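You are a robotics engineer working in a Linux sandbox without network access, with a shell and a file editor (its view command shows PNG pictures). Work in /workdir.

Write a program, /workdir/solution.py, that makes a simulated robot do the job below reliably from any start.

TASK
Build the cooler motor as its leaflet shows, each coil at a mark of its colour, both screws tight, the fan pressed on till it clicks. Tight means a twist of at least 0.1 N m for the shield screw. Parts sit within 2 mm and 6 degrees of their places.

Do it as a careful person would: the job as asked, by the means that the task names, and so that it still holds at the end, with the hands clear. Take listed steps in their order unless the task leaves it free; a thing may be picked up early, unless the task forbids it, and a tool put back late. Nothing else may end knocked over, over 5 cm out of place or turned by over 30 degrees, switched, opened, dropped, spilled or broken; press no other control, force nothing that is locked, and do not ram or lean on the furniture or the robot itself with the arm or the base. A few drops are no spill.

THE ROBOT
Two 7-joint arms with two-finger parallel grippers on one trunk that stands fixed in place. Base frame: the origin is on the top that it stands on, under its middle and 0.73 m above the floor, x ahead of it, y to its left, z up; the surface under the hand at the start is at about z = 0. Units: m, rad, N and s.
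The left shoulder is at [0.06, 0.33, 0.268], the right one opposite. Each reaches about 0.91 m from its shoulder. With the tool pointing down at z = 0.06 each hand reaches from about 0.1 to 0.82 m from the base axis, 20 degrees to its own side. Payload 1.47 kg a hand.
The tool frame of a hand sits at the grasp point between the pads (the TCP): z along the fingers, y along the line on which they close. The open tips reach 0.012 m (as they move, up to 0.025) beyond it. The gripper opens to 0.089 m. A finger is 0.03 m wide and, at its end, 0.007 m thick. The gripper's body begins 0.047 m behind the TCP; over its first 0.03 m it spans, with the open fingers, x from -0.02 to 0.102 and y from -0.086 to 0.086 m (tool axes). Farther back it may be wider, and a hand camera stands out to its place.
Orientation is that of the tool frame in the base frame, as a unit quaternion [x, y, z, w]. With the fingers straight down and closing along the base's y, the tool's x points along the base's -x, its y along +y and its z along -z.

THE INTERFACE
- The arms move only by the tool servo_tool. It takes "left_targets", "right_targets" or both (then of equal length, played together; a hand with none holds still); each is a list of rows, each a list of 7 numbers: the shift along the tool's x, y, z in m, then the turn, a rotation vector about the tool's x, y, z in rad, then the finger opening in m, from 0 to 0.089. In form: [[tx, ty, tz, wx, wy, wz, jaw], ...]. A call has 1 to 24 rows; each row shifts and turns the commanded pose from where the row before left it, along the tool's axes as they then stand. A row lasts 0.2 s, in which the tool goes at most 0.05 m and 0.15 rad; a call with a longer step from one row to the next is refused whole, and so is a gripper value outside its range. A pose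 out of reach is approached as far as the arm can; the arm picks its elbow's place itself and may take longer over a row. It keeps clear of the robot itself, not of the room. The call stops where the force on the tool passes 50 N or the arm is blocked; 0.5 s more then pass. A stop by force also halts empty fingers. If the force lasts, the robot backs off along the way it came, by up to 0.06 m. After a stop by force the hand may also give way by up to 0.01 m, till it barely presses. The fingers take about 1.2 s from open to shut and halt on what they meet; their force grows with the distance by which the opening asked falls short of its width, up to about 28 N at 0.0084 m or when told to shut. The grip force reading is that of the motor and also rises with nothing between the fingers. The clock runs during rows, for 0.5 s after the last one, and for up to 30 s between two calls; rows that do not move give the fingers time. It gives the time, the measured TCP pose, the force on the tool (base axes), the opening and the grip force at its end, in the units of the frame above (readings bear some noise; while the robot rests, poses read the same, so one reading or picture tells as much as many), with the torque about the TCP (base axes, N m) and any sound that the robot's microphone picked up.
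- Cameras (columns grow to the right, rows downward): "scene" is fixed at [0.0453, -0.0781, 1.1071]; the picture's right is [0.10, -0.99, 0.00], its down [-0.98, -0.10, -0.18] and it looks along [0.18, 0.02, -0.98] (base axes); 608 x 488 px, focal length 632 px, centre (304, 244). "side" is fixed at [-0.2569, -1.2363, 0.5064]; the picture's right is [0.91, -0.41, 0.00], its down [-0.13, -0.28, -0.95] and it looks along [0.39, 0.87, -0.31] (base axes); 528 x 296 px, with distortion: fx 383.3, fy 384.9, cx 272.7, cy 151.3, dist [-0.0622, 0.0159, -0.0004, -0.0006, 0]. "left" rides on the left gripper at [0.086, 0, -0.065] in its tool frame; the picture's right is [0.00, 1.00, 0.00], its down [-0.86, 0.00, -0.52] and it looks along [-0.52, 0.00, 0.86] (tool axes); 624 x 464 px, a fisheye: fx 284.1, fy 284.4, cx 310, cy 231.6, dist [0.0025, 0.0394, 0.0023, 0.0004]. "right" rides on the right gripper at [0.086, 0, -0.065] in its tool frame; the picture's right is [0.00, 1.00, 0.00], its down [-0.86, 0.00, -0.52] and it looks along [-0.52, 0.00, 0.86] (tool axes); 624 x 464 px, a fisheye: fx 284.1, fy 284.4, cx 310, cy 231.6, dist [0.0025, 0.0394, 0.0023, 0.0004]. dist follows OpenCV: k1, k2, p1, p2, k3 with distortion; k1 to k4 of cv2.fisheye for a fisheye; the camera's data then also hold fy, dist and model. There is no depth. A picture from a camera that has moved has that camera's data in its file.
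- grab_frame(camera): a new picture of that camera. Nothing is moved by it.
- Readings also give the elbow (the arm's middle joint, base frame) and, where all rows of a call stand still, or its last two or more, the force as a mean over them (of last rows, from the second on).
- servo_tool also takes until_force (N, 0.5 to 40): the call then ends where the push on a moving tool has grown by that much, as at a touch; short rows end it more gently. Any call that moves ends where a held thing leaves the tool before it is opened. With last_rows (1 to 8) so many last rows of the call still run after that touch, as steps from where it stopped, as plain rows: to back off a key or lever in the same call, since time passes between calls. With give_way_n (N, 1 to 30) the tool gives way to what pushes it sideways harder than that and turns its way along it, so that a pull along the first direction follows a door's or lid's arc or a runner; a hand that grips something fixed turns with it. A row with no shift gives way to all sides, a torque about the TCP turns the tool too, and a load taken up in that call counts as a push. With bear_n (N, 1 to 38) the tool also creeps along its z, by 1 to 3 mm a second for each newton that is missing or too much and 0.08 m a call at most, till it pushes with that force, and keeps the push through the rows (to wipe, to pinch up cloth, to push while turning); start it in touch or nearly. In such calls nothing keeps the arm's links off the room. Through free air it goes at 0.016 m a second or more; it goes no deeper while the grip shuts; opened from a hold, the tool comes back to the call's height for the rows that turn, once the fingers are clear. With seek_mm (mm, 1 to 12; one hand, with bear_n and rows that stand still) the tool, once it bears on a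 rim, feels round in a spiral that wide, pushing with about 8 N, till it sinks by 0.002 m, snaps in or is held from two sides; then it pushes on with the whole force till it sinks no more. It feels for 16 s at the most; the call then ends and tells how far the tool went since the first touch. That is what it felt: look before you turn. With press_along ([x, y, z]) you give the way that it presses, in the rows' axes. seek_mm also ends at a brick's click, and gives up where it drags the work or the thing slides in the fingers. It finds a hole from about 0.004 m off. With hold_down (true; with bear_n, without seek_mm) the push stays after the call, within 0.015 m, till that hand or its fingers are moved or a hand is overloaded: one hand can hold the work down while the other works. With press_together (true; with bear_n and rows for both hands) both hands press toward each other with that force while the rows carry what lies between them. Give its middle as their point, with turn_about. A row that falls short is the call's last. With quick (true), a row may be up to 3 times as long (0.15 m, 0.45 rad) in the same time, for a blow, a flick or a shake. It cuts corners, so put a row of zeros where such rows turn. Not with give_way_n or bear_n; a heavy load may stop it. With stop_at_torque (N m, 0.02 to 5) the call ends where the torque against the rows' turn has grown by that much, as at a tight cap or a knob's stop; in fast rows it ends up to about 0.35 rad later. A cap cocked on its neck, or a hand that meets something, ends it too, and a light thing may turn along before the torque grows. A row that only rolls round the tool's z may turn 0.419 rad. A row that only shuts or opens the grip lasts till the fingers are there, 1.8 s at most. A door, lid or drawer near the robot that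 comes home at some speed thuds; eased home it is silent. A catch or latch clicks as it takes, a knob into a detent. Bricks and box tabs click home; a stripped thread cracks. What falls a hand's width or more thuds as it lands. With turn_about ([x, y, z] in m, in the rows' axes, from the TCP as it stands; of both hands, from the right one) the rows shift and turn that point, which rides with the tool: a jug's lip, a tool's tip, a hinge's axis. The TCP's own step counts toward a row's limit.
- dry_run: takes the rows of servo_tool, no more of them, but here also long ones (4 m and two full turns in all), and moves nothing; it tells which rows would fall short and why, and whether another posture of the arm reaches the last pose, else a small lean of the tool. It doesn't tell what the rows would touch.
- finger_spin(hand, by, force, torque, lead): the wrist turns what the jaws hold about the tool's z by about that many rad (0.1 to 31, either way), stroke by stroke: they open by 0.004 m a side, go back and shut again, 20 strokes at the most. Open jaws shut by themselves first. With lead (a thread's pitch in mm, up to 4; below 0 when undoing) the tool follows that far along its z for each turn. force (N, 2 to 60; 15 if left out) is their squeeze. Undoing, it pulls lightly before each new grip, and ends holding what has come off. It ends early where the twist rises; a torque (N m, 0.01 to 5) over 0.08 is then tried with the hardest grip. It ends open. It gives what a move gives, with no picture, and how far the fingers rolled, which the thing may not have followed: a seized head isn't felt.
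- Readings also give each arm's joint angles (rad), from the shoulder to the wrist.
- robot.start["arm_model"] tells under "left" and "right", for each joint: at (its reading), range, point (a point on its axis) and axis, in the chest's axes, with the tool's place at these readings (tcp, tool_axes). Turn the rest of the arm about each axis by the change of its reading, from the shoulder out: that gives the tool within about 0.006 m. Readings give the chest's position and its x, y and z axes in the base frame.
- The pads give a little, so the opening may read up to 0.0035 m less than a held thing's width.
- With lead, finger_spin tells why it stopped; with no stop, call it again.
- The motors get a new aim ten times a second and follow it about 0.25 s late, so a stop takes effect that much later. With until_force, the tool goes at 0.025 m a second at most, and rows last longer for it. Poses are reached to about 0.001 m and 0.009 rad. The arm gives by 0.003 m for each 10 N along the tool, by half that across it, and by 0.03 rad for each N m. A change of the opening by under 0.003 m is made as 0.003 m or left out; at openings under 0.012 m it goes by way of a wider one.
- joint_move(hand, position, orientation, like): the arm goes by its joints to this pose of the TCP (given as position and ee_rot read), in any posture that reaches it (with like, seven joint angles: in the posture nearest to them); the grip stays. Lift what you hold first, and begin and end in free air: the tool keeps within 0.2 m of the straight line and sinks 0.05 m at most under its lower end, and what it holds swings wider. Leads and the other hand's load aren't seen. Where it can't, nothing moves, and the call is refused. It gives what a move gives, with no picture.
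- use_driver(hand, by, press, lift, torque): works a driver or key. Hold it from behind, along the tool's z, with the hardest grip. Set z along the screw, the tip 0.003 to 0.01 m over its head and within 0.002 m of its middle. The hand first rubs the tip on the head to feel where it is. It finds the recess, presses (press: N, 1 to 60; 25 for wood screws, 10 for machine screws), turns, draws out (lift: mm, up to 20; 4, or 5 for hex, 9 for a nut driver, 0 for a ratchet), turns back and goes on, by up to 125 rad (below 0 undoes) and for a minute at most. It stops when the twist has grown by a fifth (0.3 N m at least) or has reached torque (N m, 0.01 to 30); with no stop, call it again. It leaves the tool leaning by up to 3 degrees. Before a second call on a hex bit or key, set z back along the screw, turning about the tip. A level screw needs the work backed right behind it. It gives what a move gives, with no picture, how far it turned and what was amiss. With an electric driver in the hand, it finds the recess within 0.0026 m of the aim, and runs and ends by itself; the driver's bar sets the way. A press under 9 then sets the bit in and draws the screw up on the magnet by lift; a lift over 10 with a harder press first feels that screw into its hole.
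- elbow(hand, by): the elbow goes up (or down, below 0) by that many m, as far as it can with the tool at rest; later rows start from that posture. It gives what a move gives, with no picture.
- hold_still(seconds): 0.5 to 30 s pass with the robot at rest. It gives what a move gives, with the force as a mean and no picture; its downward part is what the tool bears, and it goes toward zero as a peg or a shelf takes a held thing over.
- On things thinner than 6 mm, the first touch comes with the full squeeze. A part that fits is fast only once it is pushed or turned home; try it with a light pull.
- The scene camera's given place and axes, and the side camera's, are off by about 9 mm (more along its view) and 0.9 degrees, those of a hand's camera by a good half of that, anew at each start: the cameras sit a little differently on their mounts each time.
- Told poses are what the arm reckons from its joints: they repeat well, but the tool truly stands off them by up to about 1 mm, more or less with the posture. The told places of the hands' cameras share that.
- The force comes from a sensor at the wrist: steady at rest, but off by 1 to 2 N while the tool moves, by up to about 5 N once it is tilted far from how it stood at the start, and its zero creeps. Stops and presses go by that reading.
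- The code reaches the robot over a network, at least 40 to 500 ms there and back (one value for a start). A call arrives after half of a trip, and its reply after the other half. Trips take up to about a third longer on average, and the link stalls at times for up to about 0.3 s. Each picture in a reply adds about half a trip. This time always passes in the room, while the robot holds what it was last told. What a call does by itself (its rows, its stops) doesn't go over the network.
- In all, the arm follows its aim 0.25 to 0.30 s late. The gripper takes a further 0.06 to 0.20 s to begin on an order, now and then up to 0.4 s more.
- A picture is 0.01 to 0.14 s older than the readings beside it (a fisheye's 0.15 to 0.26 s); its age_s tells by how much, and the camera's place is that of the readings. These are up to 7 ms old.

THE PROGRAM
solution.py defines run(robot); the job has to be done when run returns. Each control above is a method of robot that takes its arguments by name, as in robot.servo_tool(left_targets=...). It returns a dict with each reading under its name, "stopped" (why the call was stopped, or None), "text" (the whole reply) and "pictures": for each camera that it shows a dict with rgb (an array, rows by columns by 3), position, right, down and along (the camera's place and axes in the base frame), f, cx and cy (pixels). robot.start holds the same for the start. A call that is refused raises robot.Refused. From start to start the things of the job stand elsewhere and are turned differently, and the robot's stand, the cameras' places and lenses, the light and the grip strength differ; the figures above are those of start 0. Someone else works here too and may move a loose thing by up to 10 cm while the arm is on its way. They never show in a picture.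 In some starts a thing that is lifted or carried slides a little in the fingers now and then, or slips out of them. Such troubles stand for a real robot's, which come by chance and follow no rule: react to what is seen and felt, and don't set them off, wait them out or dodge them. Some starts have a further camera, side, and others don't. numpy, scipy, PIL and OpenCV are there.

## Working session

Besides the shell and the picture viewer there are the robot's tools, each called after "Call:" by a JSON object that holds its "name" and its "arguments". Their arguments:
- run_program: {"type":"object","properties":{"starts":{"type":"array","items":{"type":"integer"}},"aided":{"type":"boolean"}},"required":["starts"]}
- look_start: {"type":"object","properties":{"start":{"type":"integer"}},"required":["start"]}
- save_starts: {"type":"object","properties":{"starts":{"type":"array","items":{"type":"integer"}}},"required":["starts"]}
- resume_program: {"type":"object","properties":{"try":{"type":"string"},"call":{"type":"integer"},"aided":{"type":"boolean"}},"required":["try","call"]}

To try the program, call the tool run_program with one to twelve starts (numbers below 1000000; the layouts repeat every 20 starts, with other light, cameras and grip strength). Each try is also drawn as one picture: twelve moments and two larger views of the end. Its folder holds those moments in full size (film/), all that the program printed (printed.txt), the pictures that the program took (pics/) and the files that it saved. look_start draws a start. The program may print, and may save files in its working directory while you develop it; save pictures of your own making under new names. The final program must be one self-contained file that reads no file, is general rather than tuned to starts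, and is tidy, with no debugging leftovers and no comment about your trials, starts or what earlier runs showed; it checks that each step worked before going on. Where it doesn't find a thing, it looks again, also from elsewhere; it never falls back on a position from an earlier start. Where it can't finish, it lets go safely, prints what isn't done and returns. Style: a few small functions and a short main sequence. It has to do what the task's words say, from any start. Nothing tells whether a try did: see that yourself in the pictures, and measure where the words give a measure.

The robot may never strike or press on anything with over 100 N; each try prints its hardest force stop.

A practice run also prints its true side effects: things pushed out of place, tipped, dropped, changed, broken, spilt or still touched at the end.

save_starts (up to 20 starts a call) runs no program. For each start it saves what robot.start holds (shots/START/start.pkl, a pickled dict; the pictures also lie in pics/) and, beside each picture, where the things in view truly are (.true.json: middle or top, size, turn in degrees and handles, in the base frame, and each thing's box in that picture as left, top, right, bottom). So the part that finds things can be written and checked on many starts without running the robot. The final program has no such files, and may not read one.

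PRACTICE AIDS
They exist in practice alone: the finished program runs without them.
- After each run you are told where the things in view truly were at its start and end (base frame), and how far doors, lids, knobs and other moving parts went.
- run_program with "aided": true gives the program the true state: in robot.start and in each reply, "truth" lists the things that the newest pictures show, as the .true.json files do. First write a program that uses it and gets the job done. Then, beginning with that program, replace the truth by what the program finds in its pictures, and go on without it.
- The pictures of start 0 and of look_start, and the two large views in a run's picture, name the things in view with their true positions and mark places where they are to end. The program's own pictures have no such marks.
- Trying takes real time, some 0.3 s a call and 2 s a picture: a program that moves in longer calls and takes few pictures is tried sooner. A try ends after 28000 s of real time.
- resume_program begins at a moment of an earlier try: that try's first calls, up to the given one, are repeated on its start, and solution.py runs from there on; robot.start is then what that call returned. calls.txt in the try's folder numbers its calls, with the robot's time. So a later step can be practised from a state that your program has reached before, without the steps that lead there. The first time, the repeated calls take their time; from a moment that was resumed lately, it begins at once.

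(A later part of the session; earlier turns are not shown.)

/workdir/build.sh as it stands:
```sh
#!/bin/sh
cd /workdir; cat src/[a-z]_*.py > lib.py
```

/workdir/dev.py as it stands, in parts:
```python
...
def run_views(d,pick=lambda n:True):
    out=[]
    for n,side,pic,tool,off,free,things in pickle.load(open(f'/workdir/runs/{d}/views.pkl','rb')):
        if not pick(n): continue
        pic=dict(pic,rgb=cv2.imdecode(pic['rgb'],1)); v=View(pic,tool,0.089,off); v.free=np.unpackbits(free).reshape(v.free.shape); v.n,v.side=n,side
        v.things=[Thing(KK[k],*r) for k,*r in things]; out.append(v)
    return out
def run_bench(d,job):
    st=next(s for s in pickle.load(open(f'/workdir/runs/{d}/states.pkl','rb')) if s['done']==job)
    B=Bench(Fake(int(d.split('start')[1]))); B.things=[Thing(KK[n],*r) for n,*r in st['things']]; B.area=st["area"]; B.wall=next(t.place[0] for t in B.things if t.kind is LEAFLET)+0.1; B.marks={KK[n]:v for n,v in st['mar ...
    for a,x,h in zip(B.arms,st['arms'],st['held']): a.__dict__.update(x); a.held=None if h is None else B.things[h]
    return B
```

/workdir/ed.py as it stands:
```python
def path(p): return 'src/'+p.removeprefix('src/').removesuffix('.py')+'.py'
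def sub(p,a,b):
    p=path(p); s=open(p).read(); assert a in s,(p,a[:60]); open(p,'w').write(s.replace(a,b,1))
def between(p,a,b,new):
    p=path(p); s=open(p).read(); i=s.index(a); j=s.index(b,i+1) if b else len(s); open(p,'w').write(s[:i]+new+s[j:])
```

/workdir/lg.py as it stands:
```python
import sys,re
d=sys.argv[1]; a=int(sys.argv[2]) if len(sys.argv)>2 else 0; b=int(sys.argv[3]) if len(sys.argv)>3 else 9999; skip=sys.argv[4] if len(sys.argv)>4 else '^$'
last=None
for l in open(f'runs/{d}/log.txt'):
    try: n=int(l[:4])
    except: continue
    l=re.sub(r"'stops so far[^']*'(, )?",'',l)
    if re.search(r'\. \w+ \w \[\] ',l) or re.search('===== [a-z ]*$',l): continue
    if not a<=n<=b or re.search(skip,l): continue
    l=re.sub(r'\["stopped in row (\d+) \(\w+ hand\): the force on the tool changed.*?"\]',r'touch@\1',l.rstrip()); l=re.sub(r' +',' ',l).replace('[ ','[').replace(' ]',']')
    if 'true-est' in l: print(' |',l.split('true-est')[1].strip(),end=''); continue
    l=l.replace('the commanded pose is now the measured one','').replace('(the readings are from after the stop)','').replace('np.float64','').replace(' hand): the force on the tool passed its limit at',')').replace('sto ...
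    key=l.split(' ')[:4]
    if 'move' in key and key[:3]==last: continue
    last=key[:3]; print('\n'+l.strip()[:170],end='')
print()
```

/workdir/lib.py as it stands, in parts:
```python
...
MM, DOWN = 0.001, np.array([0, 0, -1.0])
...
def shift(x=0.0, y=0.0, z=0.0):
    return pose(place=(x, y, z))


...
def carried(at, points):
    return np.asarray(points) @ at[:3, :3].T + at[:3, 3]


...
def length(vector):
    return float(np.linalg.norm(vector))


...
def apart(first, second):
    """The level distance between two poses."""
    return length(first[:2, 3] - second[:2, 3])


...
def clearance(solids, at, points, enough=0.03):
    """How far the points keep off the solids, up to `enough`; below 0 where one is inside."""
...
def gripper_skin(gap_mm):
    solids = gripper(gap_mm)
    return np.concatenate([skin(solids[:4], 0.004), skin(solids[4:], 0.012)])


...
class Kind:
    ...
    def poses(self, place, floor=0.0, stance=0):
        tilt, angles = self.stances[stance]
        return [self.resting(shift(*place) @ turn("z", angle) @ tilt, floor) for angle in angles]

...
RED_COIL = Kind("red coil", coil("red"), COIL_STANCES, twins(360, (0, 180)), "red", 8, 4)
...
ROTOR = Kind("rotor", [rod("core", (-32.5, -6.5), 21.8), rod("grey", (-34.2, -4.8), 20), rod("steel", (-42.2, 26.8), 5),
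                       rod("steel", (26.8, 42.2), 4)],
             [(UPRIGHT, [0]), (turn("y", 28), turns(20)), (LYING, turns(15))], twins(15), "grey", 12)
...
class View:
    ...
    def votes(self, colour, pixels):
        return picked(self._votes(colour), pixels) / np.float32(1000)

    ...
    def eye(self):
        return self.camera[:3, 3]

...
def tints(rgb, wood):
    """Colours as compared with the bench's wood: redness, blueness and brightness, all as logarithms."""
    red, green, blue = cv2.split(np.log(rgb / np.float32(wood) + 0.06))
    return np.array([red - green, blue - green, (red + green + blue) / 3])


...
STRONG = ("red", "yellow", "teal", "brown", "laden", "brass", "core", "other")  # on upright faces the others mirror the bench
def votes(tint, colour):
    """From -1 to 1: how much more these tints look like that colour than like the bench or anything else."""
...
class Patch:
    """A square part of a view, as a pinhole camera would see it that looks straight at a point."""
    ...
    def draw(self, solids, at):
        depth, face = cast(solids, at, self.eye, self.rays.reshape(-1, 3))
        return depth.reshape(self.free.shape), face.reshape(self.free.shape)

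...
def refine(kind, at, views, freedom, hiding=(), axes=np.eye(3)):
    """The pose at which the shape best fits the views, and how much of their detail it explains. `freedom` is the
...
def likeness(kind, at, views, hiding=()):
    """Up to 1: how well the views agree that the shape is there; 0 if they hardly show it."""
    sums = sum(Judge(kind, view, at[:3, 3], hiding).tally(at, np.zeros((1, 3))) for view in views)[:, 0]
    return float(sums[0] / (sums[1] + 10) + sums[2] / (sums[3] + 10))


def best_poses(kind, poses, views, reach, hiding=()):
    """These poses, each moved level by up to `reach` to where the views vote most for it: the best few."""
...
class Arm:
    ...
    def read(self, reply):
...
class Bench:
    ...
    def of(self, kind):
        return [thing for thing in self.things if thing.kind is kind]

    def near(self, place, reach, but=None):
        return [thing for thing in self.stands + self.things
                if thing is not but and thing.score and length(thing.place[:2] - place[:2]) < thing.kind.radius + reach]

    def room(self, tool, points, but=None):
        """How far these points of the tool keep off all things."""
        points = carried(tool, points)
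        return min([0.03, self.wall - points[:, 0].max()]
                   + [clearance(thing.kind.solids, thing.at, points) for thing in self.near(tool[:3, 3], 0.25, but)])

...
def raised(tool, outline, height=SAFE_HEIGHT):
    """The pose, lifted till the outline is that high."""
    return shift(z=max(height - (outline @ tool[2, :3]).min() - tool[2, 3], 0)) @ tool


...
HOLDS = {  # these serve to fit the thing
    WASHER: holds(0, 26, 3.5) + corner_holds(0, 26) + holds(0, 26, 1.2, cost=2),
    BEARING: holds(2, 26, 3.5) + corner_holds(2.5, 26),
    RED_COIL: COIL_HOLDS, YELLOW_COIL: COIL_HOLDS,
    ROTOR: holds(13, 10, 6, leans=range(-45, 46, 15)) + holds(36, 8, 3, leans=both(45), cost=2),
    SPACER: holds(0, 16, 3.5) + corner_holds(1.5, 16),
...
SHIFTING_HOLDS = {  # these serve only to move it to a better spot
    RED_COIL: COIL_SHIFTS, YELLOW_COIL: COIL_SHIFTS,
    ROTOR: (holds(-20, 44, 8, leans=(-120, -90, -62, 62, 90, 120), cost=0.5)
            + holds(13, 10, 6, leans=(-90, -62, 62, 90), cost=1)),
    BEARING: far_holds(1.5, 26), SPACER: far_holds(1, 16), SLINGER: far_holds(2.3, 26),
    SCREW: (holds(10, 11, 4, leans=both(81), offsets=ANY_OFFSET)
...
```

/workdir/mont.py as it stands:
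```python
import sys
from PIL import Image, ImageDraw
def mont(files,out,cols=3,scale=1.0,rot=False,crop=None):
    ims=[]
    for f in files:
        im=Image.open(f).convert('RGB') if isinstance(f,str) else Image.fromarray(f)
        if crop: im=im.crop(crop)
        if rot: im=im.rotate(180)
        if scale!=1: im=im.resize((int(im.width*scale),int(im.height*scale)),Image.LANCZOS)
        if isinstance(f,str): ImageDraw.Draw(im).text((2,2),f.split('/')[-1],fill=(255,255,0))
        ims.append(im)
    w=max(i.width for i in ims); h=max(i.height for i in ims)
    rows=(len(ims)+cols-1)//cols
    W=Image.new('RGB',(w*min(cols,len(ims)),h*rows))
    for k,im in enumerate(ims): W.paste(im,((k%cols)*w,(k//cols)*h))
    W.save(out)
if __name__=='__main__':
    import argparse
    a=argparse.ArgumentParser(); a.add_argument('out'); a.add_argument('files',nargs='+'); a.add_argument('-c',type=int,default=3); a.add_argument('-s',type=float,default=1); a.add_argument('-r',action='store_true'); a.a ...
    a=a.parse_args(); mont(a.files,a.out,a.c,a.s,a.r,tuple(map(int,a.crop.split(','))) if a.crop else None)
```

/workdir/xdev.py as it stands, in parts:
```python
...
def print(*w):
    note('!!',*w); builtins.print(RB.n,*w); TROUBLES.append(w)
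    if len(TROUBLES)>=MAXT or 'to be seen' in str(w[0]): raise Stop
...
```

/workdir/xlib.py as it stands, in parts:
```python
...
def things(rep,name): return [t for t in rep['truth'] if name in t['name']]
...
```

View /workdir/v/a.jpg

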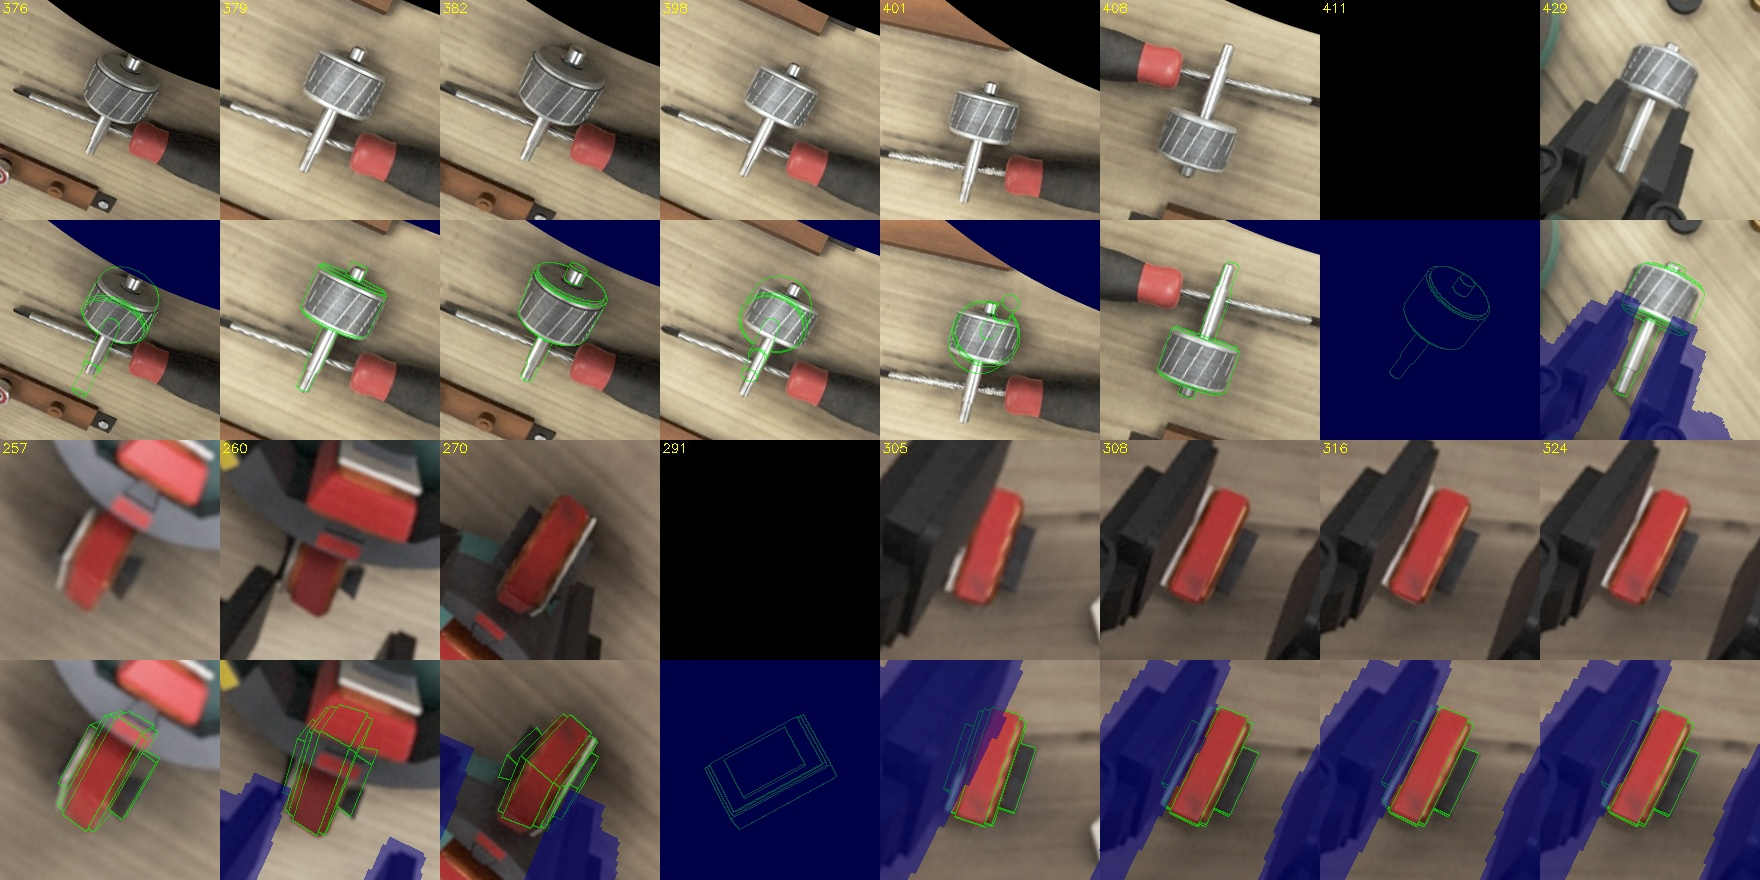

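```bash
cd /workdir; sed -n 76,300p src/c_vision.py
```

```text
LENS_ANGLE = 1.08


def told_pose(picture):
    axes = np.array([picture["right"], picture["down"], picture["along"]]).T
    return pose(Rotation.from_matrix(axes).as_matrix(), picture["position"])


def tints(rgb, wood):
    """Colours as compared with the bench's wood: redness, blueness and brightness, all as logarithms."""
    red, green, blue = cv2.split(np.log(rgb / np.float32(wood) + 0.06))
    return np.array([red - green, blue - green, (red + green + blue) / 3])


TINTS = {  # the mean of the three, and their spread
    "wood": (0.01, 0.0, -0.15, 0.035, 0.035, 0.45), "red": (1.0, 0.08, -0.65, 0.3, 0.13, 0.5),
    "yellow": (0.02, -0.85, 0.0, 0.12, 0.25, 0.4), "copper": (0.42, -0.28, -0.8, 0.25, 0.3, 0.55),
    "white": (-0.07, 0.15, 0.25, 0.08, 0.09, 0.35), "iron": (-0.07, 0.18, -0.65, 0.07, 0.09, 0.4),
    "black": (-0.08, 0.18, -1.0, 0.06, 0.08, 0.3), "card": (-0.14, 0.21, 0.5, 0.05, 0.06, 0.22),
    "blue": (-0.1, 0.45, -1.0, 0.12, 0.09, 0.6), "seal": (0.45, 0.21, -0.3, 0.25, 0.07, 0.4),
    "steel": (-0.06, 0.23, 0.2, 0.1, 0.07, 0.45), "grey": (-0.14, 0.23, 0.15, 0.04, 0.06, 0.35),
    "brass": (0.06, -0.2, -0.3, 0.09, 0.18, 0.6), "teal": (-0.54, 0.15, -0.4, 0.13, 0.06, 0.45),
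    "screw": (-0.06, 0.14, -0.6, 0.06, 0.08, 0.5), "cream": (-0.12, 0.17, 0.45, 0.04, 0.05, 0.22),
    "brown": (0.3, -0.16, -0.55, 0.06, 0.07, 0.3), "stator": (-0.14, 0.24, -0.3, 0.06, 0.05, 0.35),
    "core": (-0.07, 0.15, -0.85, 0.06, 0.07, 0.35), "tab": (-0.03, 0.14, -0.7, 0.08, 0.08, 0.6)}
STRONG = ("red", "yellow", "teal", "brown", "laden", "brass", "core", "other")  # on upright faces the others mirror the bench


def votes(tint, colour):
    """From -1 to 1: how much more these tints look like that colour than like the bench or anything else."""
    def likelihood(name):
        mean, spread = np.float32(TINTS[name]).reshape(2, 3, 1, 1)
        return -0.5 * (((tint - mean) / spread) ** 2).sum(0) - np.log(spread).sum()
    if colour == "other":
        return -votes(tint, "wood")
    if colour == "hole":  # darker than all round it
        return np.tanh(4 * (cv2.morphologyEx(tint[2], cv2.MORPH_BLACKHAT, np.ones((31, 31))) - 0.3))
    if colour == "laden":  # the rail, with or without its rings
        return np.max([votes(tint, name) for name in ("brown", "seal", "blue", "steel")], axis=0)
    rival = np.maximum(likelihood("wood"), likelihood("brown") if colour == "brass" else -np.inf)
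    vote = np.tanh((likelihood(colour) - np.logaddexp(rival, 0.0)) / 3)
    return cv2.morphologyEx(vote, cv2.MORPH_CLOSE, np.ones((21, 21))) if colour == "card" else vote  # over its drawings


def wood_colour(colours):
    """The bench's colour, from pixels of which many show it."""
    red, green, blue = colours.T
    wood = (red > 0.95 * green) & (red < 1.7 * green) & (blue < 0.9 * red) & (blue > 0.45 * green) & (green > 45)
    return np.median(colours[wood] if wood.sum() > 200 else colours, axis=0) + 1e-3


class Patch:
    """A square part of a view, as a pinhole camera would see it that looks straight at a point."""

    def __init__(self, view, centre, radius, size):
        self.eye, self.size = view.eye, size
        along = unit(centre - self.eye)
        right = unit(np.cross(along, view.camera[:3, :3] @ (0.4, 0.9, 0)))
        self.axes = np.array([right, np.cross(along, right), along])
        self.focal = size / 2 * length(centre - self.eye) / radius
        self.rays = self.ray(np.dstack(np.meshgrid(np.arange(size), np.arange(size))))
        pixels = view.pixels(self.eye + self.rays)
        self.rgb, self.free = picked(np.float32(view.rgb), pixels), picked(view.free, pixels) > 0
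        self.wood = view.wood
        self.blur = max(0.6, 0.9 * self.focal / view.focal[0])

    def ray(self, pixels):
        flat = (np.asarray(pixels) - (self.size - 1) / 2) / self.focal
        return unit(flat @ self.axes[:2] + self.axes[2])

    def draw(self, solids, at):
        depth, face = cast(solids, at, self.eye, self.rays.reshape(-1, 3))
        return depth.reshape(self.free.shape), face.reshape(self.free.shape)

    def nearest(self, things):
        """The distance, pixel by pixel, to the nearest of these things."""
        depths = [self.draw(thing.kind.solids, thing.at)[0] for thing in things]
        return np.min([np.full(self.free.shape, np.inf)] + depths, axis=0)


def blurred(image, sigma):
    return cv2.GaussianBlur(image.astype(np.float32), (0, 0), sigma)


def outline_terms(patch, kind, at, hidden, softness):
    """Least-squares terms that pull the borders of the drawn faces onto those of the picture, and how much
    of the picture's detail these borders explain."""
    depth, face = patch.draw(kind.solids, at)
    face, depth = kind.regions[face], np.minimum(depth, 9)
    free = patch.free & ~(hidden < np.where(face < 0, length(at[:3, 3] - patch.eye), depth))
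    image = np.sqrt(np.maximum(patch.rgb, 0) / patch.wood)
    sigma = np.hypot(patch.blur, softness)
    drawn, slopes = np.zeros_like(image), np.zeros((2, *image.shape), np.float32)
    for number in np.unique(face):
        soft = blurred(face == number, sigma)
        weight = ((face == number) * free * blurred(face == number, patch.blur) ** 6)[..., None]
        local = blurred(np.dstack([image * weight, weight]), 3 * patch.blur + softness)
        mean = (image * weight).sum((0, 1)) / (weight.sum() + 1e-9)
        colour = (local[..., :3] + 1e-4 * mean) / (local[..., 3:] + 1e-4)
        drawn += soft[..., None] * colour
        slopes += np.array(np.gradient(soft))[::-1, ..., None] * colour
    error = (blurred(image, softness) if softness else image) - drawn
    width = np.ones((2 * int(2 * sigma) + 1,) * 2, np.uint8)
    depth = cv2.erode(depth, width)
    used = (depth < 9) & (cv2.erode(free.astype(np.uint8), width) > 0) & (np.abs(slopes).sum((0, 3)) > 0.005)
    seen = patch.rays[used] * depth[used, None]
    local = seen @ patch.axes.T
    flow = patch.focal / local[:, 2, None, None] * (patch.axes[:2] - (local[:, :2] / local[:, 2:])[..., None] * patch.axes[2])
    flow = np.concatenate([flow, np.cross((seen + patch.eye - at[:3, 3])[:, None], flow)], -1)
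    jacobian = -np.einsum("dnc,ndk->nck", slopes[:, used], flow)
    left, whole = (0.003 + (rest[used] ** 2).sum(1) for rest in (error, image - blurred(image, 3 * sigma)))
    weight = 1 / left / (4 * sigma ** 2)
    return (np.einsum("n,nck,ncl->kl", weight, jacobian, jacobian),
            np.einsum("n,nck,nc->k", weight, jacobian, error[used]), np.log(whole / left).sum() / sigma ** 2)


def refine(kind, at, views, freedom, hiding=(), axes=np.eye(3)):
    """The pose at which the shape best fits the views, and how much of their detail it explains. `freedom` is the
    expected error along and about `axes` (mm, degrees); `hiding` are things that may stand in the way."""
    spread = np.kron(np.eye(2), axes) * np.r_[np.array(freedom[:3]) * MM, np.radians(freedom[3:])]
    size = int(np.clip(2 * kind.radius / 0.0005, 80, 220))
    patches = [Patch(view, at[:3, 3], 1.1 * kind.radius + 0.005, size) for view in views]
    hidden, total = [patch.nearest(hiding) for patch in patches], np.zeros(6)
    for softness in (2.5, 2.5, 1.5, 1.5, 0.7, 0, 0, 0):
        terms = [outline_terms(patch, kind, nudged(at, spread @ total), depth, softness)
                 for patch, depth in zip(patches, hidden)]
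        normal, pull, explained = (sum(column) for column in zip(*terms))
        total += 1.3 * np.linalg.solve(spread.T @ normal @ spread + np.eye(6), spread.T @ pull - total)
    return nudged(at, spread @ total), explained


def best_fit(kind, starts, views, freedom, hiding=()):
    """The best of the poses to which these starts lead."""
    return max((refine(kind, at, views, freedom, hiding) for at in starts), key=lambda fit: fit[1])[0]


class Judge:
    """Scores poses of a shape near one place by the colours that a view has there: the shape's own colours on
    it, and round it the bare bench, or at least not more of the shape's colour."""

    def __init__(self, kind, view, place, hiding):
        self.kind, self.view = kind, view
        self.patch = Patch(view, place, 1.25 * kind.radius + 0.005, 80 if kind in (RAIL, DRIVER) else 44)
        self.hidden = self.patch.nearest(hiding)

    def tally(self, at, shifts):
        """For each shift of the pose: the votes on the shape, their number, those round it, and their number."""
        kind, view, patch = self.kind, self.view, self.patch
        depth, face = patch.draw(kind.solids, at)
        upward = np.r_[kind.normals @ at[2, :3] > 0.35, False]
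        colours = np.where(upward | np.isin(kind.colours, STRONG), kind.colours, "any")[face]
        depth = np.minimum(depth, 9)
        blur = 2 * int(min(1.5 * patch.blur, 3)) + 1
        rim = cv2.erode(depth, np.ones((blur, blur))) == 9
        depth = np.where(face < 0, cv2.erode(depth, np.ones((blur + 4, blur + 4))), depth)
        colours[face < 0] = "any"
        colours[rim] = np.where(np.isinf(self.hidden) & (kind is not LEAFLET), "wood", "rim")[rim]
        asked = (depth < 9) & (depth < self.hidden + 0.001) & (colours != "any")
        sums = np.zeros((4, len(shifts)))
        if asked.any():
            points = patch.eye + patch.rays[asked] * depth[asked, None]
            still, along_x, along_y = view.pixels(points + np.array([[[0, 0, 0]], [[MM, 0, 0]], [[0, MM, 0]]]))
            pixels = still + np.tensordot(np.float32(shifts[:, :2] / MM), [along_x - still, along_y - still], 1)
            for colour in set(colours[asked]):
                these, row = np.ascontiguousarray(pixels[:, colours[asked] == colour]), 2 * (colour in ("wood", "rim"))
                sums[row + 1] += picked(view.free, these).sum(1)
                if colour != "rim":
                    sums[row] += view.votes(colour, these).sum(1) * (0.4 if row else 1)
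                if row:
                    sums[row] -= 0.6 * np.maximum(view.votes(kind.key, these), 0).sum(1)
        return sums


def level_shifts(reach, count):
    return np.array([(x, y, 0) for x in np.linspace(-reach, reach, count) for y in np.linspace(-reach, reach, count)])


def likeness(kind, at, views, hiding=()):
    """Up to 1: how well the views agree that the shape is there; 0 if they hardly show it."""
    sums = sum(Judge(kind, view, at[:3, 3], hiding).tally(at, np.zeros((1, 3))) for view in views)[:, 0]
    return float(sums[0] / (sums[1] + 10) + sums[2] / (sums[3] + 10))


def best_poses(kind, poses, views, reach, hiding=()):
    """These poses, each moved level by up to `reach` to where the views vote most for it: the best few."""
    def ranked(candidates, shifts):
        judges = [Judge(kind, view, candidates[0][:3, 3], hiding) for view in views]
        totals = [sum(judge.tally(at, shifts) for judge in judges)[::2].sum(0) for at in candidates]
        return [(total.max(), shift(*shifts[total.argmax()]) @ at) for total, at in zip(totals, candidates)]

    step = min(0.2 * kind.radius, 0.8 * kind.spot * MM)
    rough = sorted(ranked(poses, level_shifts(reach, 2 * int(reach / step) + 3)), key=lambda pair: -pair[0])
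    fine = [ranked([at], level_shifts(step, 7))[0] for _, at in rough[:6]]
    return [at for _, at in sorted(fine, key=lambda pair: -pair[0])]


def greyness(view, points, hiding):
    """Where the view shows a level grid of points, and how much greyer it is there than the ground (0 to 1)."""
    pixels = view.pixels(points)
    free = picked(view.unexplained(hiding), pixels) > 0
    tint = np.dstack(tints(picked(np.float32(view.rgb), pixels), view.wood)[:2])
    ground = np.median(tint[free], axis=0) if free.any() else 0
    way = np.array([-0.1, 0.22]) - ground
    return free, np.clip((tint - ground) @ way / (way @ way + 0.002), -0.2, 1.2)


def screw_near(views, place, floor, reach, hiding):
    """The screw whose outline best matches what is grey near a place; shadows and grain leave no trace in that."""
    step, rim, count = 0.5 * MM, 42, int(reach / (0.5 * MM))
    side = np.arange(-count - rim, count + rim + 1) * step
    plane = np.dstack([*np.meshgrid(place[0] + side, place[1] + side), np.full((len(side),) * 2, floor + 0.005)])
    maps = [[np.float32(free * grey ** power) for power in range(3)] for view in views
            for free, grey in [greyness(view, plane, hiding)]]
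    best = -np.inf, None
    for at, odds in [(at, 1 - 0.1 * stance) for stance in (0, 1) for at in SCREW.poses(place, floor, stance)]:
        sums = 0
        for view, (free, grey, squared) in zip(views, maps):
            rays, distance = unit(plane[count:-count, count:-count] - view.eye).reshape(-1, 3), length(view.eye - place)
            shape = np.float32(cast(SCREW.solids, at, view.eye, rays)[1] >= 0).reshape(2 * rim + 1, -1)
            window = cv2.dilate(shape, cv2.getStructuringElement(cv2.MORPH_ELLIPSE, (27, 27)))
            shape = blurred(shape, 1.2 * distance / view.focal[0] / step)
            n, g, gg, s, ss, gs = (cv2.matchTemplate(*pair, cv2.TM_CCORR) for pair in (
                (free, window), (grey, window), (squared, window), (free, shape), (free, shape ** 2), (grey, shape)))
            sums += (np.array([gs, ss, gg]) - np.array([g * s, s * s, g * g]) / (n + 1)) * (0.2 / distance) ** 2
```

```bash
cd /workdir; cat > t79.py <<'E'
from dev import *
vs=run_views('034_start46',lambda n:n>=300)
B=run_bench('034_start46',6)
for i,v in enumerate(vs):
    if v.n not in (308,316): continue
    B.things=vs[i+1].things; th=[t for t in B.things if t.kind is RED_COIL and not t.fitted and t.score]
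    th=min(th,key=lambda t:length(t.place-v.tool[:3,3])); print(v.n,th.place,th.at[2,:3],v.tool[:3,3],'x',v.tool[:3,0],'y',v.tool[:3,1])
    h,tool=min(((h,th.at@tw@h.tool) for h in HOLDS[RED_COIL]+SHIFTING_HOLDS[RED_COIL] for tw in RED_COIL.twins),key=lambda p:np.abs(p[1][:3,:3]-v.tool[:3,:3]).sum()+10*apart(p[1],v.tool))
    print(h.width,h.opening,h.cost,tool[:3,3])
    sk=gripper_skin(round(h.opening/MM))
    for dz in (0,2,4,6,8,12,16,20,25,30):
        t=shift(z=dz*MM)@tool; print(dz,'table %.1f'%(carried(t,sk)[:,2].min()*1e3),'coil %.1f'%(clearance(th.kind.solids,th.at,carried(t,sk))*1e3),'others %.1f'%(B.room(t,sk,th)*1e3))
    print('way',(raised(tool,sk,th.top+0.008)-tool)[2,3])
E
python t79.py; sed -n 309,311p runs/034_start46/calls.txt
```

```text
308 [0.3498 0.0952 0.0116] [0.2233 0.9748 0.    ] [0.3598 0.0866 0.0754] x [-0.5723  0.0285  0.8195] y [0.3668 0.9028 0.2247]
0.026000000000000002 0.033 3.0476190476190474 [0.3602 0.0862 0.0314]
0 table 0.9 coil 3.2 others 10.2
2 table 2.9 coil 3.4 others 12.2
4 table 4.9 coil 2.9 others 14.1
6 table 6.9 coil 2.5 others 16.1
8 table 8.9 coil 2.0 others 18.1
12 table 12.9 coil 1.1 others 19.6
16 table 16.9 coil 2.5 others 21.3
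20 table 20.9 coil 4.3 others 24.0
25 table 25.9 coil 9.1 others 29.3
30 table 30.9 coil 13.9 others 30.0
way 0.03242061441820442
316 [0.3515 0.0997 0.0116] [0.2233 0.9748 0.    ] [0.362  0.0912 0.0762] x [-0.5729  0.0284  0.8191] y [0.3666 0.9027 0.2251]
0.026000000000000002 0.033 3.0476190476190474 [0.3618 0.0906 0.0314]
0 table 0.9 coil 3.2 others 10.6
2 table 2.9 coil 3.4 others 12.6
4 table 4.9 coil 2.9 others 14.5
6 table 6.9 coil 2.5 others 15.2
8 table 8.9 coil 2.0 others 15.3
12 table 12.9 coil 1.1 others 17.0
16 table 16.9 coil 2.5 others 20.0
20 table 20.9 coil 4.3 others 23.2
25 table 25.9 coil 9.1 others 28.2
30 table 30.9 coil 13.9 others 30.0
way 0.0324205718824021
309 849.0 s servo_tool
310 852.5 s servo_tool
311 854.6 s servo_tool
```

```bash
cd /workdir; cat t41.py | cut -c1-200 | head -40; sed -n 300,345p src/c_vision.py; python lg.py 034_start46 170 236 'move|held|track' | cut -c1-200 | head -24
```

```text
from dev import *
import lib,sys
lib.DEBUG=True; lib.note=lambda *a: None
def replay(d,job,ns,kind,place):
    B=run_bench(d,job); V=run_views(d,lambda n:n in ns); B.things=V[-1].things
    th=min(B.of(kind),key=lambda t:length(t.place[:2]-place)); print(d,ns,th.place,[v.n for v in V])
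    f=B.locate(kind,V,th.place,.012,th); hid=B.near(th.place,.08,th)
    print('found',f and (f.place,f.score,[round(likeness(kind,f.at,[v],hid),2) for v in V]),[t.kind.name for t in hid])
    return B,V,th,f
if __name__=='__main__':
    B,V,th,f=replay('029_start10',5,(264,267),RED_COIL,(.103,.206))
    for v in V:
        j=Judge(RED_COIL,v,th.place,B.near(th.place,.08,th)); print(j.tally(th.at,np.zeros((1,3))).ravel(), v.wood)
    cv2.imwrite('v/a.jpg',np.hstack([masked(v) for v in V])[...,::-1])
            sums += (np.array([gs, ss, gg]) - np.array([g * s, s * s, g * g]) / (n + 1)) * (0.2 / distance) ** 2
        gain = sums[0] / np.sqrt(sums[1] + 30)
        row, column = np.unravel_index(gain.argmax(), gain.shape)
        if odds * gain.max() > best[0]:
            score = float(gain.max() / np.sqrt(sums[2, row, column] + 10) - 0.3)
            best = odds * gain.max(), Thing(SCREW, shift(side[rim + column], side[rim + row]) @ at, score)
    return best[1]


def hints(kind, colour, views, area, hiding):
    """Places within the area (x from, to; y from, to) that have a spot of that colour and bare bench nearby,
    best first."""
    spacing = max(0.002, kind.spot * MM / 5)
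    height = 0.5 * kind.poses((0, 0, 0))[0][2, 3] + 0.006
    x, y = np.meshgrid(np.arange(*area[0], spacing), np.arange(*area[1], spacing))
    grid, sums = np.dstack([x, y, np.full(x.shape, height)]), np.zeros((3, *x.shape))
    for view in views:
        rows = np.abs(y[:, 0] - view.eye[1]) < 0.25 + view.eye[2] / 2
        if not rows.any():
            continue
        pixels = view.pixels(grid[rows])
        weight = picked(view.unexplained(hiding), pixels) * (0.09 / ((grid[rows] - view.eye) ** 2).sum(2)) ** 3
        sums[:, rows] += weight * np.array([np.maximum(view.votes(colour, pixels), 0), view.votes("wood", pixels) > -0.2,
                                            np.ones(weight.shape)])
    share, wood = sums[:2] / (sums[2] + 0.02)
    sigma = kind.spot * MM / spacing
    spots = blurred(share, sigma) - 0.7 * blurred(share, 2.5 * sigma)
    peaks = (spots == cv2.dilate(spots, np.ones((5, 5)))) & (spots > 0.04)
    peaks &= blurred(wood, (0.02 + kind.radius / 2) / spacing) > 0.1
    return grid[peaks][np.argsort(-spots[peaks])]


def leaflet_pose(at, views):
    """The leaflet is too large for one picture. This is the pose near `at` at which, in all views together,
    its foot and its sides part the white of the card from the rest."""
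    foot = shift(-0.097, 0, -0.132)
    for reach in (0.03, 0.03, 0.012, 0.012, 0.005, 0.0025):
        rims = [[(-out, y, 0) for y in np.linspace(-0.18, 0.18, 13)]
                + [(up, side * (0.21 + out), 0) for up in np.linspace(0.04, 0.2, 6) for side in (1, -1)] for out in both(reach)]
        poses = [at @ foot @ shift(*step) @ turn("z", angle) for step in level_shifts(reach, 5)
                 for angle in np.linspace(-250, 250, 5) * reach]
        inner, outer = np.stack([carried(guess @ turn("y", -59.7), rims) for guess in poses], 1)
        scores = sum(view.votes("card", view.pixels(inner)) - 1.5 * np.maximum(view.votes("card", view.pixels(outer)), 0)
                     for view in views)
        at = poses[scores.sum(1).argmax()] @ inverse(foot)
    return at

170 ===== job 5 t 428.5 real 1087 cpu 149
175 confirm red coil 0.65 [-1.1 0.6 0. -0. 0. 2.6] | [1.1 0.2 0.] yaw -70.0 -70 tilt 0
178 confirm red coil 0.55 [0.4 0.2 -0. -0. -0. -0.4] | [0.7 0. 0.] yaw -70.0 -70 tilt 0
181 gap 27.0 26.000000000000004 | [0.6 0.4 0.2] yaw -30.0 -29 tilt 0
187 . servo_tool r touch@13 [0. 0.3 -0.6]
192 confirm red coil 0.57 [-0.5 0.2 -0. -0. -0. -0.4] | [0.5 0.8 0.] yaw -31.0 -30 tilt 0
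195 confirm red coil 0.6 [0.3 0.7 -0. -0. -0. -0.3] | [0.2 0.1 0.] yaw -31.0 -31 tilt 0
198 gap 16.3 16.8
200 !! the red coil slipped out; trying again
209 red coil red 4 [(0.279, -0.192, 0.35)]
213 confirm red coil 0.67 [-0.6 0.2 0. -0. -0. -1.3] | [0.5 0.2 -0.] yaw 137.0 136 tilt 0
216 confirm red coil 0.63 [-0.8 -0.4 -0. -0. -0. -0.4] | [1.3 0.6 0.] yaw 137.0 136 tilt 0
219 gap 27.0 26.000000000000004 | [-1.5 1.3 -1.] yaw -120.0 -119 tilt 0
225 . servo_tool l touch@11 [0.1 -0.7 0.4]
230 confirm red coil 0.5 [-1.6 1.2 -0. -0. 0. -1.1] | [1.6 -1.2 0.] yaw -121.0 -121 tilt 0
233 confirm red coil 0.52 [0.9 -0.5 -0. 0. -0. 1.1] | [0.7 -0.7 0.] yaw -121.0 -120 tilt 0
236 gap 16.3 16.8
```

```bash
cd /workdir; cat > t80.py <<'E'
from dev import *
import lib,re,sys,os
lib.note=lambda *a: None
def cases(d,word):
    L=open(f'runs/{d}/log.txt').read().split('\n'); out=[]
    for l,m in zip(L,L[1:]):
        if 'confirm '+word in l and 'true-est' in m: out.append((int(l[:4]),float(m.split('tilt')[1])))
    return out
for d in sys.argv[1:]:
    cs=cases(d,'rotor')
    if not cs: continue
    V=run_views(d,lambda n:any(c-4<=n<=c for c,_ in cs)); B=run_bench(d,1); ns=[c for c,_ in cs]
    for n,tilt in cs:
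        i=next(i for i,v in enumerate(V) if v.n==n); vs=[V[i]]
        if i and V[i-1].n==n-3 and n-3 in ns and V[i].eye[2]<V[i-1].eye[2]-.02: vs=[V[i-1],V[i]]
        B.things=V[i].things; th=B.of(ROTOR)[0]; hid=B.near(th.place,.08,th); res=[]
        for st in range(3):
            at=best_poses(ROTOR,ROTOR.poses(th.place,0,st),vs[:2],.012,hid)[0]; s0=likeness(ROTOR,at,vs,hid); t=2 if st else .01
            at,e=refine(ROTOR,at,vs,(4,4,.01,t,t,10),hid); s=likeness(ROTOR,at,vs,hid); res.append((s0,s,e,e*(s+.2)))
        res=np.array(res); ok=res[:,0]>res[:,0].max()-.25; best=np.argmax(res[:,3]*ok); true=int(np.argmin(np.abs(np.array([0,30,90])-tilt)))
        print(d[4:],n,len(vs),int(tilt),'OK ' if best==true else 'BAD',' | '.join('%.2f %.2f %4.0f'%tuple(r[:3]) for r in res),flush=True)
E
ls runs/*/views.pkl | tr '\n' ' ' | sed 's/runs.//g; s/.views.pkl//g'; echo; python t80.py 034_start56 034_start50 034_start40 034_start42
```

```text
022_start0 022_start2 022_start3 028_start0 028_start10 028_start13 028_start16 028_start18 028_start2 028_start5 028_start7 029_start0 029_start10 029_start13 029_start16 029_start18 029_start2 029_start5 029_start7 030_start0 031_start0 032_start1 032_start11 032_start12 032_start14 032_start15 032_start17 032_start19 032_start3 032_start4 032_start6 032_start8 032_start9 033_start1 034_start40 034_start41 034_start42 034_start45 034_start46 034_start47 034_start48 034_start50 034_start53 034_start56 034_start57 034_start58 035_start57 
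start56 376 1 90 OK  0.38 0.39   58 | 0.48 0.51  320 | 0.54 0.66  468
start56 379 1 90 OK  0.51 0.50  -86 | 0.43 0.40  -15 | 0.43 0.39  356
start56 382 2 90 OK  0.41 0.40 -174 | 0.42 0.39 -338 | 0.47 0.47  719
start56 398 1 90 BAD 0.51 0.44  -54 | 0.42 0.33  453 | 0.40 0.35  284
start56 401 1 90 OK  0.53 0.47  -48 | 0.37 0.32   81 | 0.50 0.43  174
start56 403 1 90 BAD 0.35 0.36  -55 | 0.44 0.42  153 | 0.40 0.45 -121
start56 405 1 90 OK  0.56 0.49  -24 | 0.46 0.49  151 | 0.40 0.40  540
start56 408 2 90 OK  0.55 0.48 -109 | 0.46 0.34  306 | 0.38 0.37 1038
start56 411 2 90 OK  0.56 0.44  -49 | 0.54 0.48  234 | 0.47 0.51  983
start56 426 1 90 OK  0.48 0.48   22 | 0.47 0.42    2 | 0.55 0.42  251
start56 429 2 90 BAD 0.48 0.47   68 | 0.45 0.44   12 | 0.55 0.52 -425
start50 425 1 31 OK  0.59 0.55  759 | 0.69 0.72 1147 | 0.46 0.47  156
start50 428 2 31 OK  0.54 0.55 1465 | 0.69 0.70 2199 | 0.51 0.48  207
start40 392 1 0 OK  0.80 0.79 2691 | 0.41 0.46  944 | -0.54 -0.51  475
start40 395 1 0 OK  0.71 0.72 2006 | 0.68 0.65  528 | -0.20 -0.23 -572
start42 413 1 0 OK  0.78 0.82 2347 | 0.48 0.52 1014 | -0.49 -0.58  397
start42 416 1 0 OK  0.85 0.79 1192 | 0.79 0.65  735 | 0.53 0.51   92
```

```bash
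cd /workdir; cat > t81.py <<'E'
from dev import *
for d,ns,at_n in (('034_start56',(379,408,411),412),('034_start50',(425,428),429),('034_start40',(392,395),396),('029_start16',(),0)):
    V=run_views(d,lambda n:n>=min(ns or [9999]) and n<=max(ns or [0])+12)
    for n in ns:
        i=next(i for i,v in enumerate(V) if v.n==n); v=V[i]
        B=run_bench(d,1); B.things=v.things; th=B.of(ROTOR)[0]
        st=2 if '56' in d else 1 if '50' in d else 0
        at=V[i+1].things[[t.kind for t in V[i+1].things].index(ROTOR)].at
        if length(at[:3,3]-th.place)>.03: at=th.at
        p=Patch(v,at[:3,3],.05,120); dep,f=p.draw(ROTOR.solids,at); t=tints(p.rgb,v.wood); up=np.r_[ROTOR.normals@at[2,:3],0][f]
        for name in ('core','grey','steel'):
            for lo,hi in((-1,.35),(.35,.8),(.8,1.1)):
                m=(ROTOR.colours[f]==name)&(up>lo)&(up<=hi)&p.free
                if m.sum()>60: print(d[4:],n,name,lo,m.sum(),t[:,m].mean(1).round(2),t[:,m].std(1).round(2),[round(float(votes(t,c)[m].mean()),2) for c in('core','grey','steel','stator','other')])
E
python t81.py | cut -c1-200
```

```text
start56 379 core -1 91 [-0.03  0.1  -0.33] [0.03 0.06 0.17] [0.1, -0.29, -0.06, -0.19, 0.32]
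start56 379 core 0.35 548 [-0.09  0.2  -0.39] [0.03 0.04 0.27] [0.84, 0.79, 0.83, 0.88, 0.94]
start56 379 core 0.8 1269 [-0.13  0.25  0.02] [0.01 0.02 0.27] [0.34, 0.97, 0.93, 0.95, 1.0]
start56 379 grey -1 107 [-0.    0.05 -0.69] [0.04 0.06 0.3 ] [-0.35, -0.84, -0.75, -0.78, 0.12]
start56 379 grey 0.8 128 [-0.06  0.14 -0.46] [0.05 0.08 0.58] [0.35, 0.1, 0.26, 0.22, 0.62]
start56 379 steel 0.35 246 [-0.04  0.12 -0.2 ] [0.05 0.09 0.35] [0.02, -0.07, 0.07, -0.03, 0.44]
start56 379 steel 0.8 372 [-0.11  0.25  0.35] [0.03 0.05 0.31] [-0.33, 0.87, 0.86, 0.79, 0.95]
start56 408 core 0.35 591 [-0.11  0.2  -0.25] [0.04 0.05 0.28] [0.7, 0.81, 0.82, 0.84, 0.91]
start56 408 core 0.8 1213 [-0.15  0.26  0.08] [0.02 0.02 0.28] [0.15, 0.97, 0.93, 0.94, 1.0]
start56 408 grey 0.8 129 [-0.1   0.16  0.  ] [0.04 0.06 0.29] [0.4, 0.62, 0.7, 0.59, 0.73]
start56 408 steel 0.35 255 [-0.07  0.14  0.13] [0.05 0.1  0.44] [-0.35, -0.04, 0.13, -0.1, 0.45]
start56 408 steel 0.8 409 [-0.13  0.24  0.43] [0.03 0.06 0.34] [-0.44, 0.82, 0.82, 0.63, 0.91]
start56 411 core -1 126 [-0.1   0.18 -0.09] [0.05 0.07 0.44] [0.23, 0.58, 0.66, 0.66, 0.83]
start56 411 core 0.35 435 [-0.1   0.18 -0.52] [0.04 0.06 0.3 ] [0.71, 0.55, 0.61, 0.67, 0.83]
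start56 411 core 0.8 860 [-0.1   0.2  -0.58] [0.08 0.09 0.33] [0.73, 0.7, 0.71, 0.81, 0.96]
start56 411 grey -1 672 [-0.08  0.14 -0.3 ] [0.02 0.03 0.17] [0.88, 0.74, 0.81, 0.79, 0.8]
start56 411 grey 0.8 61 [-0.11  0.2   0.19] [0.07 0.06 0.37] [0.05, 0.91, 0.88, 0.85, 1.0]
start56 411 steel -1 92 [-0.04  0.15 -0.25] [0.07 0.08 0.3 ] [0.39, 0.08, 0.42, 0.3, 0.73]
start56 411 steel 0.35 221 [-0.07  0.13 -0.23] [0.06 0.09 0.22] [0.19, 0.15, 0.18, 0.17, 0.57]
start56 411 steel 0.8 390 [-0.11  0.21 -0.03] [0.04 0.07 0.26] [0.34, 0.69, 0.73, 0.7, 0.84]
start50 425 core -1 214 [-0.01  0.08 -0.86] [0.03 0.04 0.11] [0.44, -0.89, -0.43, -0.61, 0.14]
start50 425 core 0.35 439 [-0.03  0.14 -0.95] [0.02 0.03 0.13] [0.92, -0.63, 0.33, 0.27, 0.68]
start50 425 core 0.8 191 [-0.05  0.14 -0.5 ] [0.03 0.05 0.25] [0.72, 0.18, 0.48, 0.43, 0.64]
start50 425 grey 0.8 1070 [-0.11  0.21  0.07] [0.01 0.02 0.14] [0.6, 0.95, 0.93, 0.94, 0.99]
start50 425 steel -1 100 [-0.05  0.16 -0.43] [0.04 0.05 0.27] [0.72, 0.22, 0.54, 0.48, 0.69]
start50 425 steel 0.35 195 [ 0.    0.08 -0.78] [0.06 0.06 0.24] [0.27, -0.71, -0.37, -0.48, 0.26]
start50 428 core -1 219 [-0.    0.09 -0.88] [0.02 0.04 0.12] [0.46, -0.9, -0.44, -0.62, 0.14]
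start50 428 core 0.35 456 [-0.03  0.13 -0.97] [0.02 0.03 0.15] [0.89, -0.63, 0.24, 0.18, 0.64]
start50 428 core 0.8 166 [-0.05  0.15 -0.56] [0.04 0.05 0.27] [0.77, 0.14, 0.49, 0.44, 0.66]
start50 428 grey 0.8 946 [-0.11  0.21  0.03] [0.01 0.02 0.17] [0.61, 0.95, 0.93, 0.94, 0.98]
start50 428 steel -1 165 [-0.03  0.12 -0.46] [0.04 0.07 0.17] [0.48, -0.05, 0.29, 0.17, 0.49]
start50 428 steel 0.35 265 [ 0.    0.09 -0.61] [0.06 0.08 0.19] [0.27, -0.54, -0.07, -0.23, 0.32]
start50 428 steel 0.8 81 [-0.05  0.15 -0.19] [0.06 0.09 0.32] [0.35, 0.28, 0.42, 0.34, 0.64]
start40 392 core 0.8 289 [-0.13  0.2  -0.03] [0.03 0.03 0.28] [0.5, 0.94, 0.92, 0.94, 0.96]
start40 392 grey 0.8 1531 [-0.18  0.23  0.55] [0.01 0.   0.16] [-0.76, 0.96, 0.92, 0.82, 1.0]
start40 392 steel 0.8 156 [-0.17  0.23  0.09] [0.01 0.02 0.51] [-0.03, 0.89, 0.87, 0.9, 1.0]
start40 395 core -1 463 [-0.05  0.09 -1.02] [0.05 0.07 0.27] [0.54, -0.56, -0.33, -0.34, 0.34]
start40 395 core 0.8 220 [-0.14  0.19 -0.03] [0.04 0.05 0.36] [0.37, 0.84, 0.85, 0.79, 0.88]
start40 395 grey 0.8 1204 [-0.18  0.24  0.48] [0.01 0.01 0.2 ] [-0.65, 0.96, 0.92, 0.85, 1.0]
start40 395 steel -1 410 [-0.09  0.14 -0.42] [0.06 0.08 0.33] [0.4, 0.24, 0.33, 0.33, 0.63]
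start40 395 steel 0.8 115 [-0.04  0.14 -0.23] [0.13 0.11 0.23] [0.31, 0.2, 0.39, 0.29, 0.74]
```

```bash
cd /workdir; python - <<'E'
from ed import *
sub('c_vision','''        upward = np.r_[kind.normals @ at[2, :3] > 0.35, False]
        colours = np.where(upward | np.isin(kind.colours, STRONG), kind.colours, "any")[face]
''','''        upward = np.r_[kind.normals @ at[2, :3], 0]
        colours = np.where((upward > 0.7) & (kind.colours == "core"), "grey", kind.colours)  # there it mirrors the light
        colours = np.where((upward > 0.35) | np.isin(colours, STRONG), colours, "any")[face]
''')
E
./build.sh; python t80.py 034_start56 034_start50 034_start40 > o1.txt & sed 's/at,e=refine(ROTOR,at,vs,(4,4,.01,t,t,10),hid); s=/at,e=refine(ROTOR,at,vs,(4,4,.01,t,t,10),hid); at,e=refine(ROTOR,at,vs,(4,4,.01,t,t,10),hid); s=/' t80.py > t80b.py;  python t80b.py 034_start56 034_start50 034_start40 > o2.txt; wait; paste o1.txt <(cut -c17- o2.txt)
```

```text
start56 376 1 90 OK  0.36 0.35  -59 | 0.45 0.51  193 | 0.63 0.76  468	 OK  0.36 0.36  -52 | 0.45 0.51  273 | 0.63 0.77  252
start56 379 1 90 OK  0.48 0.46  -86 | 0.44 0.39  -15 | 0.71 0.67  423	 OK  0.48 0.35  -77 | 0.44 0.37  -68 | 0.71 0.67  594
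start56 382 2 90 OK  0.37 0.35 -174 | 0.42 0.38 -338 | 0.66 0.67  719	 OK  0.37 0.29   44 | 0.42 0.32 -163 | 0.66 0.66  664
start56 398 1 90 BAD 0.47 0.39  -54 | 0.43 0.35  453 | 0.66 0.63  284	 OK  0.47 0.35   44 | 0.43 0.32  337 | 0.66 0.62  368
start56 401 1 90 OK  0.49 0.42  -48 | 0.39 0.33 -175 | 0.72 0.69  174	 OK  0.49 0.40   42 | 0.39 0.30 -125 | 0.72 0.68  275
start56 403 1 90 BAD 0.31 0.34  -55 | 0.44 0.42  153 | 0.30 0.29  116	 BAD 0.31 0.33  -33 | 0.44 0.39  184 | 0.30 0.27   -2
start56 405 1 90 OK  0.52 0.45  -24 | 0.46 0.48  -73 | 0.76 0.77  574	 OK  0.52 0.40   57 | 0.46 0.38  299 | 0.76 0.76  606
start56 408 2 90 OK  0.52 0.46 -109 | 0.46 0.34  306 | 0.77 0.76 1038	 OK  0.52 0.42  -49 | 0.46 0.26  470 | 0.77 0.72 1198
start56 411 2 90 OK  0.54 0.44  -49 | 0.52 0.48  234 | 0.66 0.68  983	 OK  0.54 0.38  -46 | 0.52 0.40  352 | 0.66 0.68 1045
start56 426 1 90 OK  0.47 0.45   22 | 0.47 0.42    2 | 0.73 0.60  251	 OK  0.47 0.42   34 | 0.47 0.40   34 | 0.73 0.58  342
start56 429 2 90 BAD 0.46 0.45   68 | 0.46 0.46   12 | 0.74 0.71 -425	 BAD 0.46 0.45   93 | 0.46 0.43   46 | 0.74 0.70 -475
start50 425 1 31 OK  0.50 0.51  727 | 0.66 0.67 1147 | 0.51 0.52  156	 OK  0.50 0.51  754 | 0.66 0.66 1157 | 0.51 0.50  210
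start50 428 2 31 OK  0.51 0.51 1351 | 0.67 0.66 2199 | 0.53 0.54  315	 OK  0.51 0.51 1429 | 0.67 0.66 2186 | 0.53 0.52  429
start40 392 1 0 OK  0.86 0.85 2691 | 0.51 0.60 1172 | 0.25 0.25  260	OK  0.86 0.84 2688 | 0.51 0.63 1412 | 0.25 0.25  250
start40 395 1 0 OK  0.75 0.76 2006 | 0.68 0.65  528 | 0.41 0.34 -368	OK  0.75 0.76 2044 | 0.68 0.57 1032 | 0.41 0.22 -327
```

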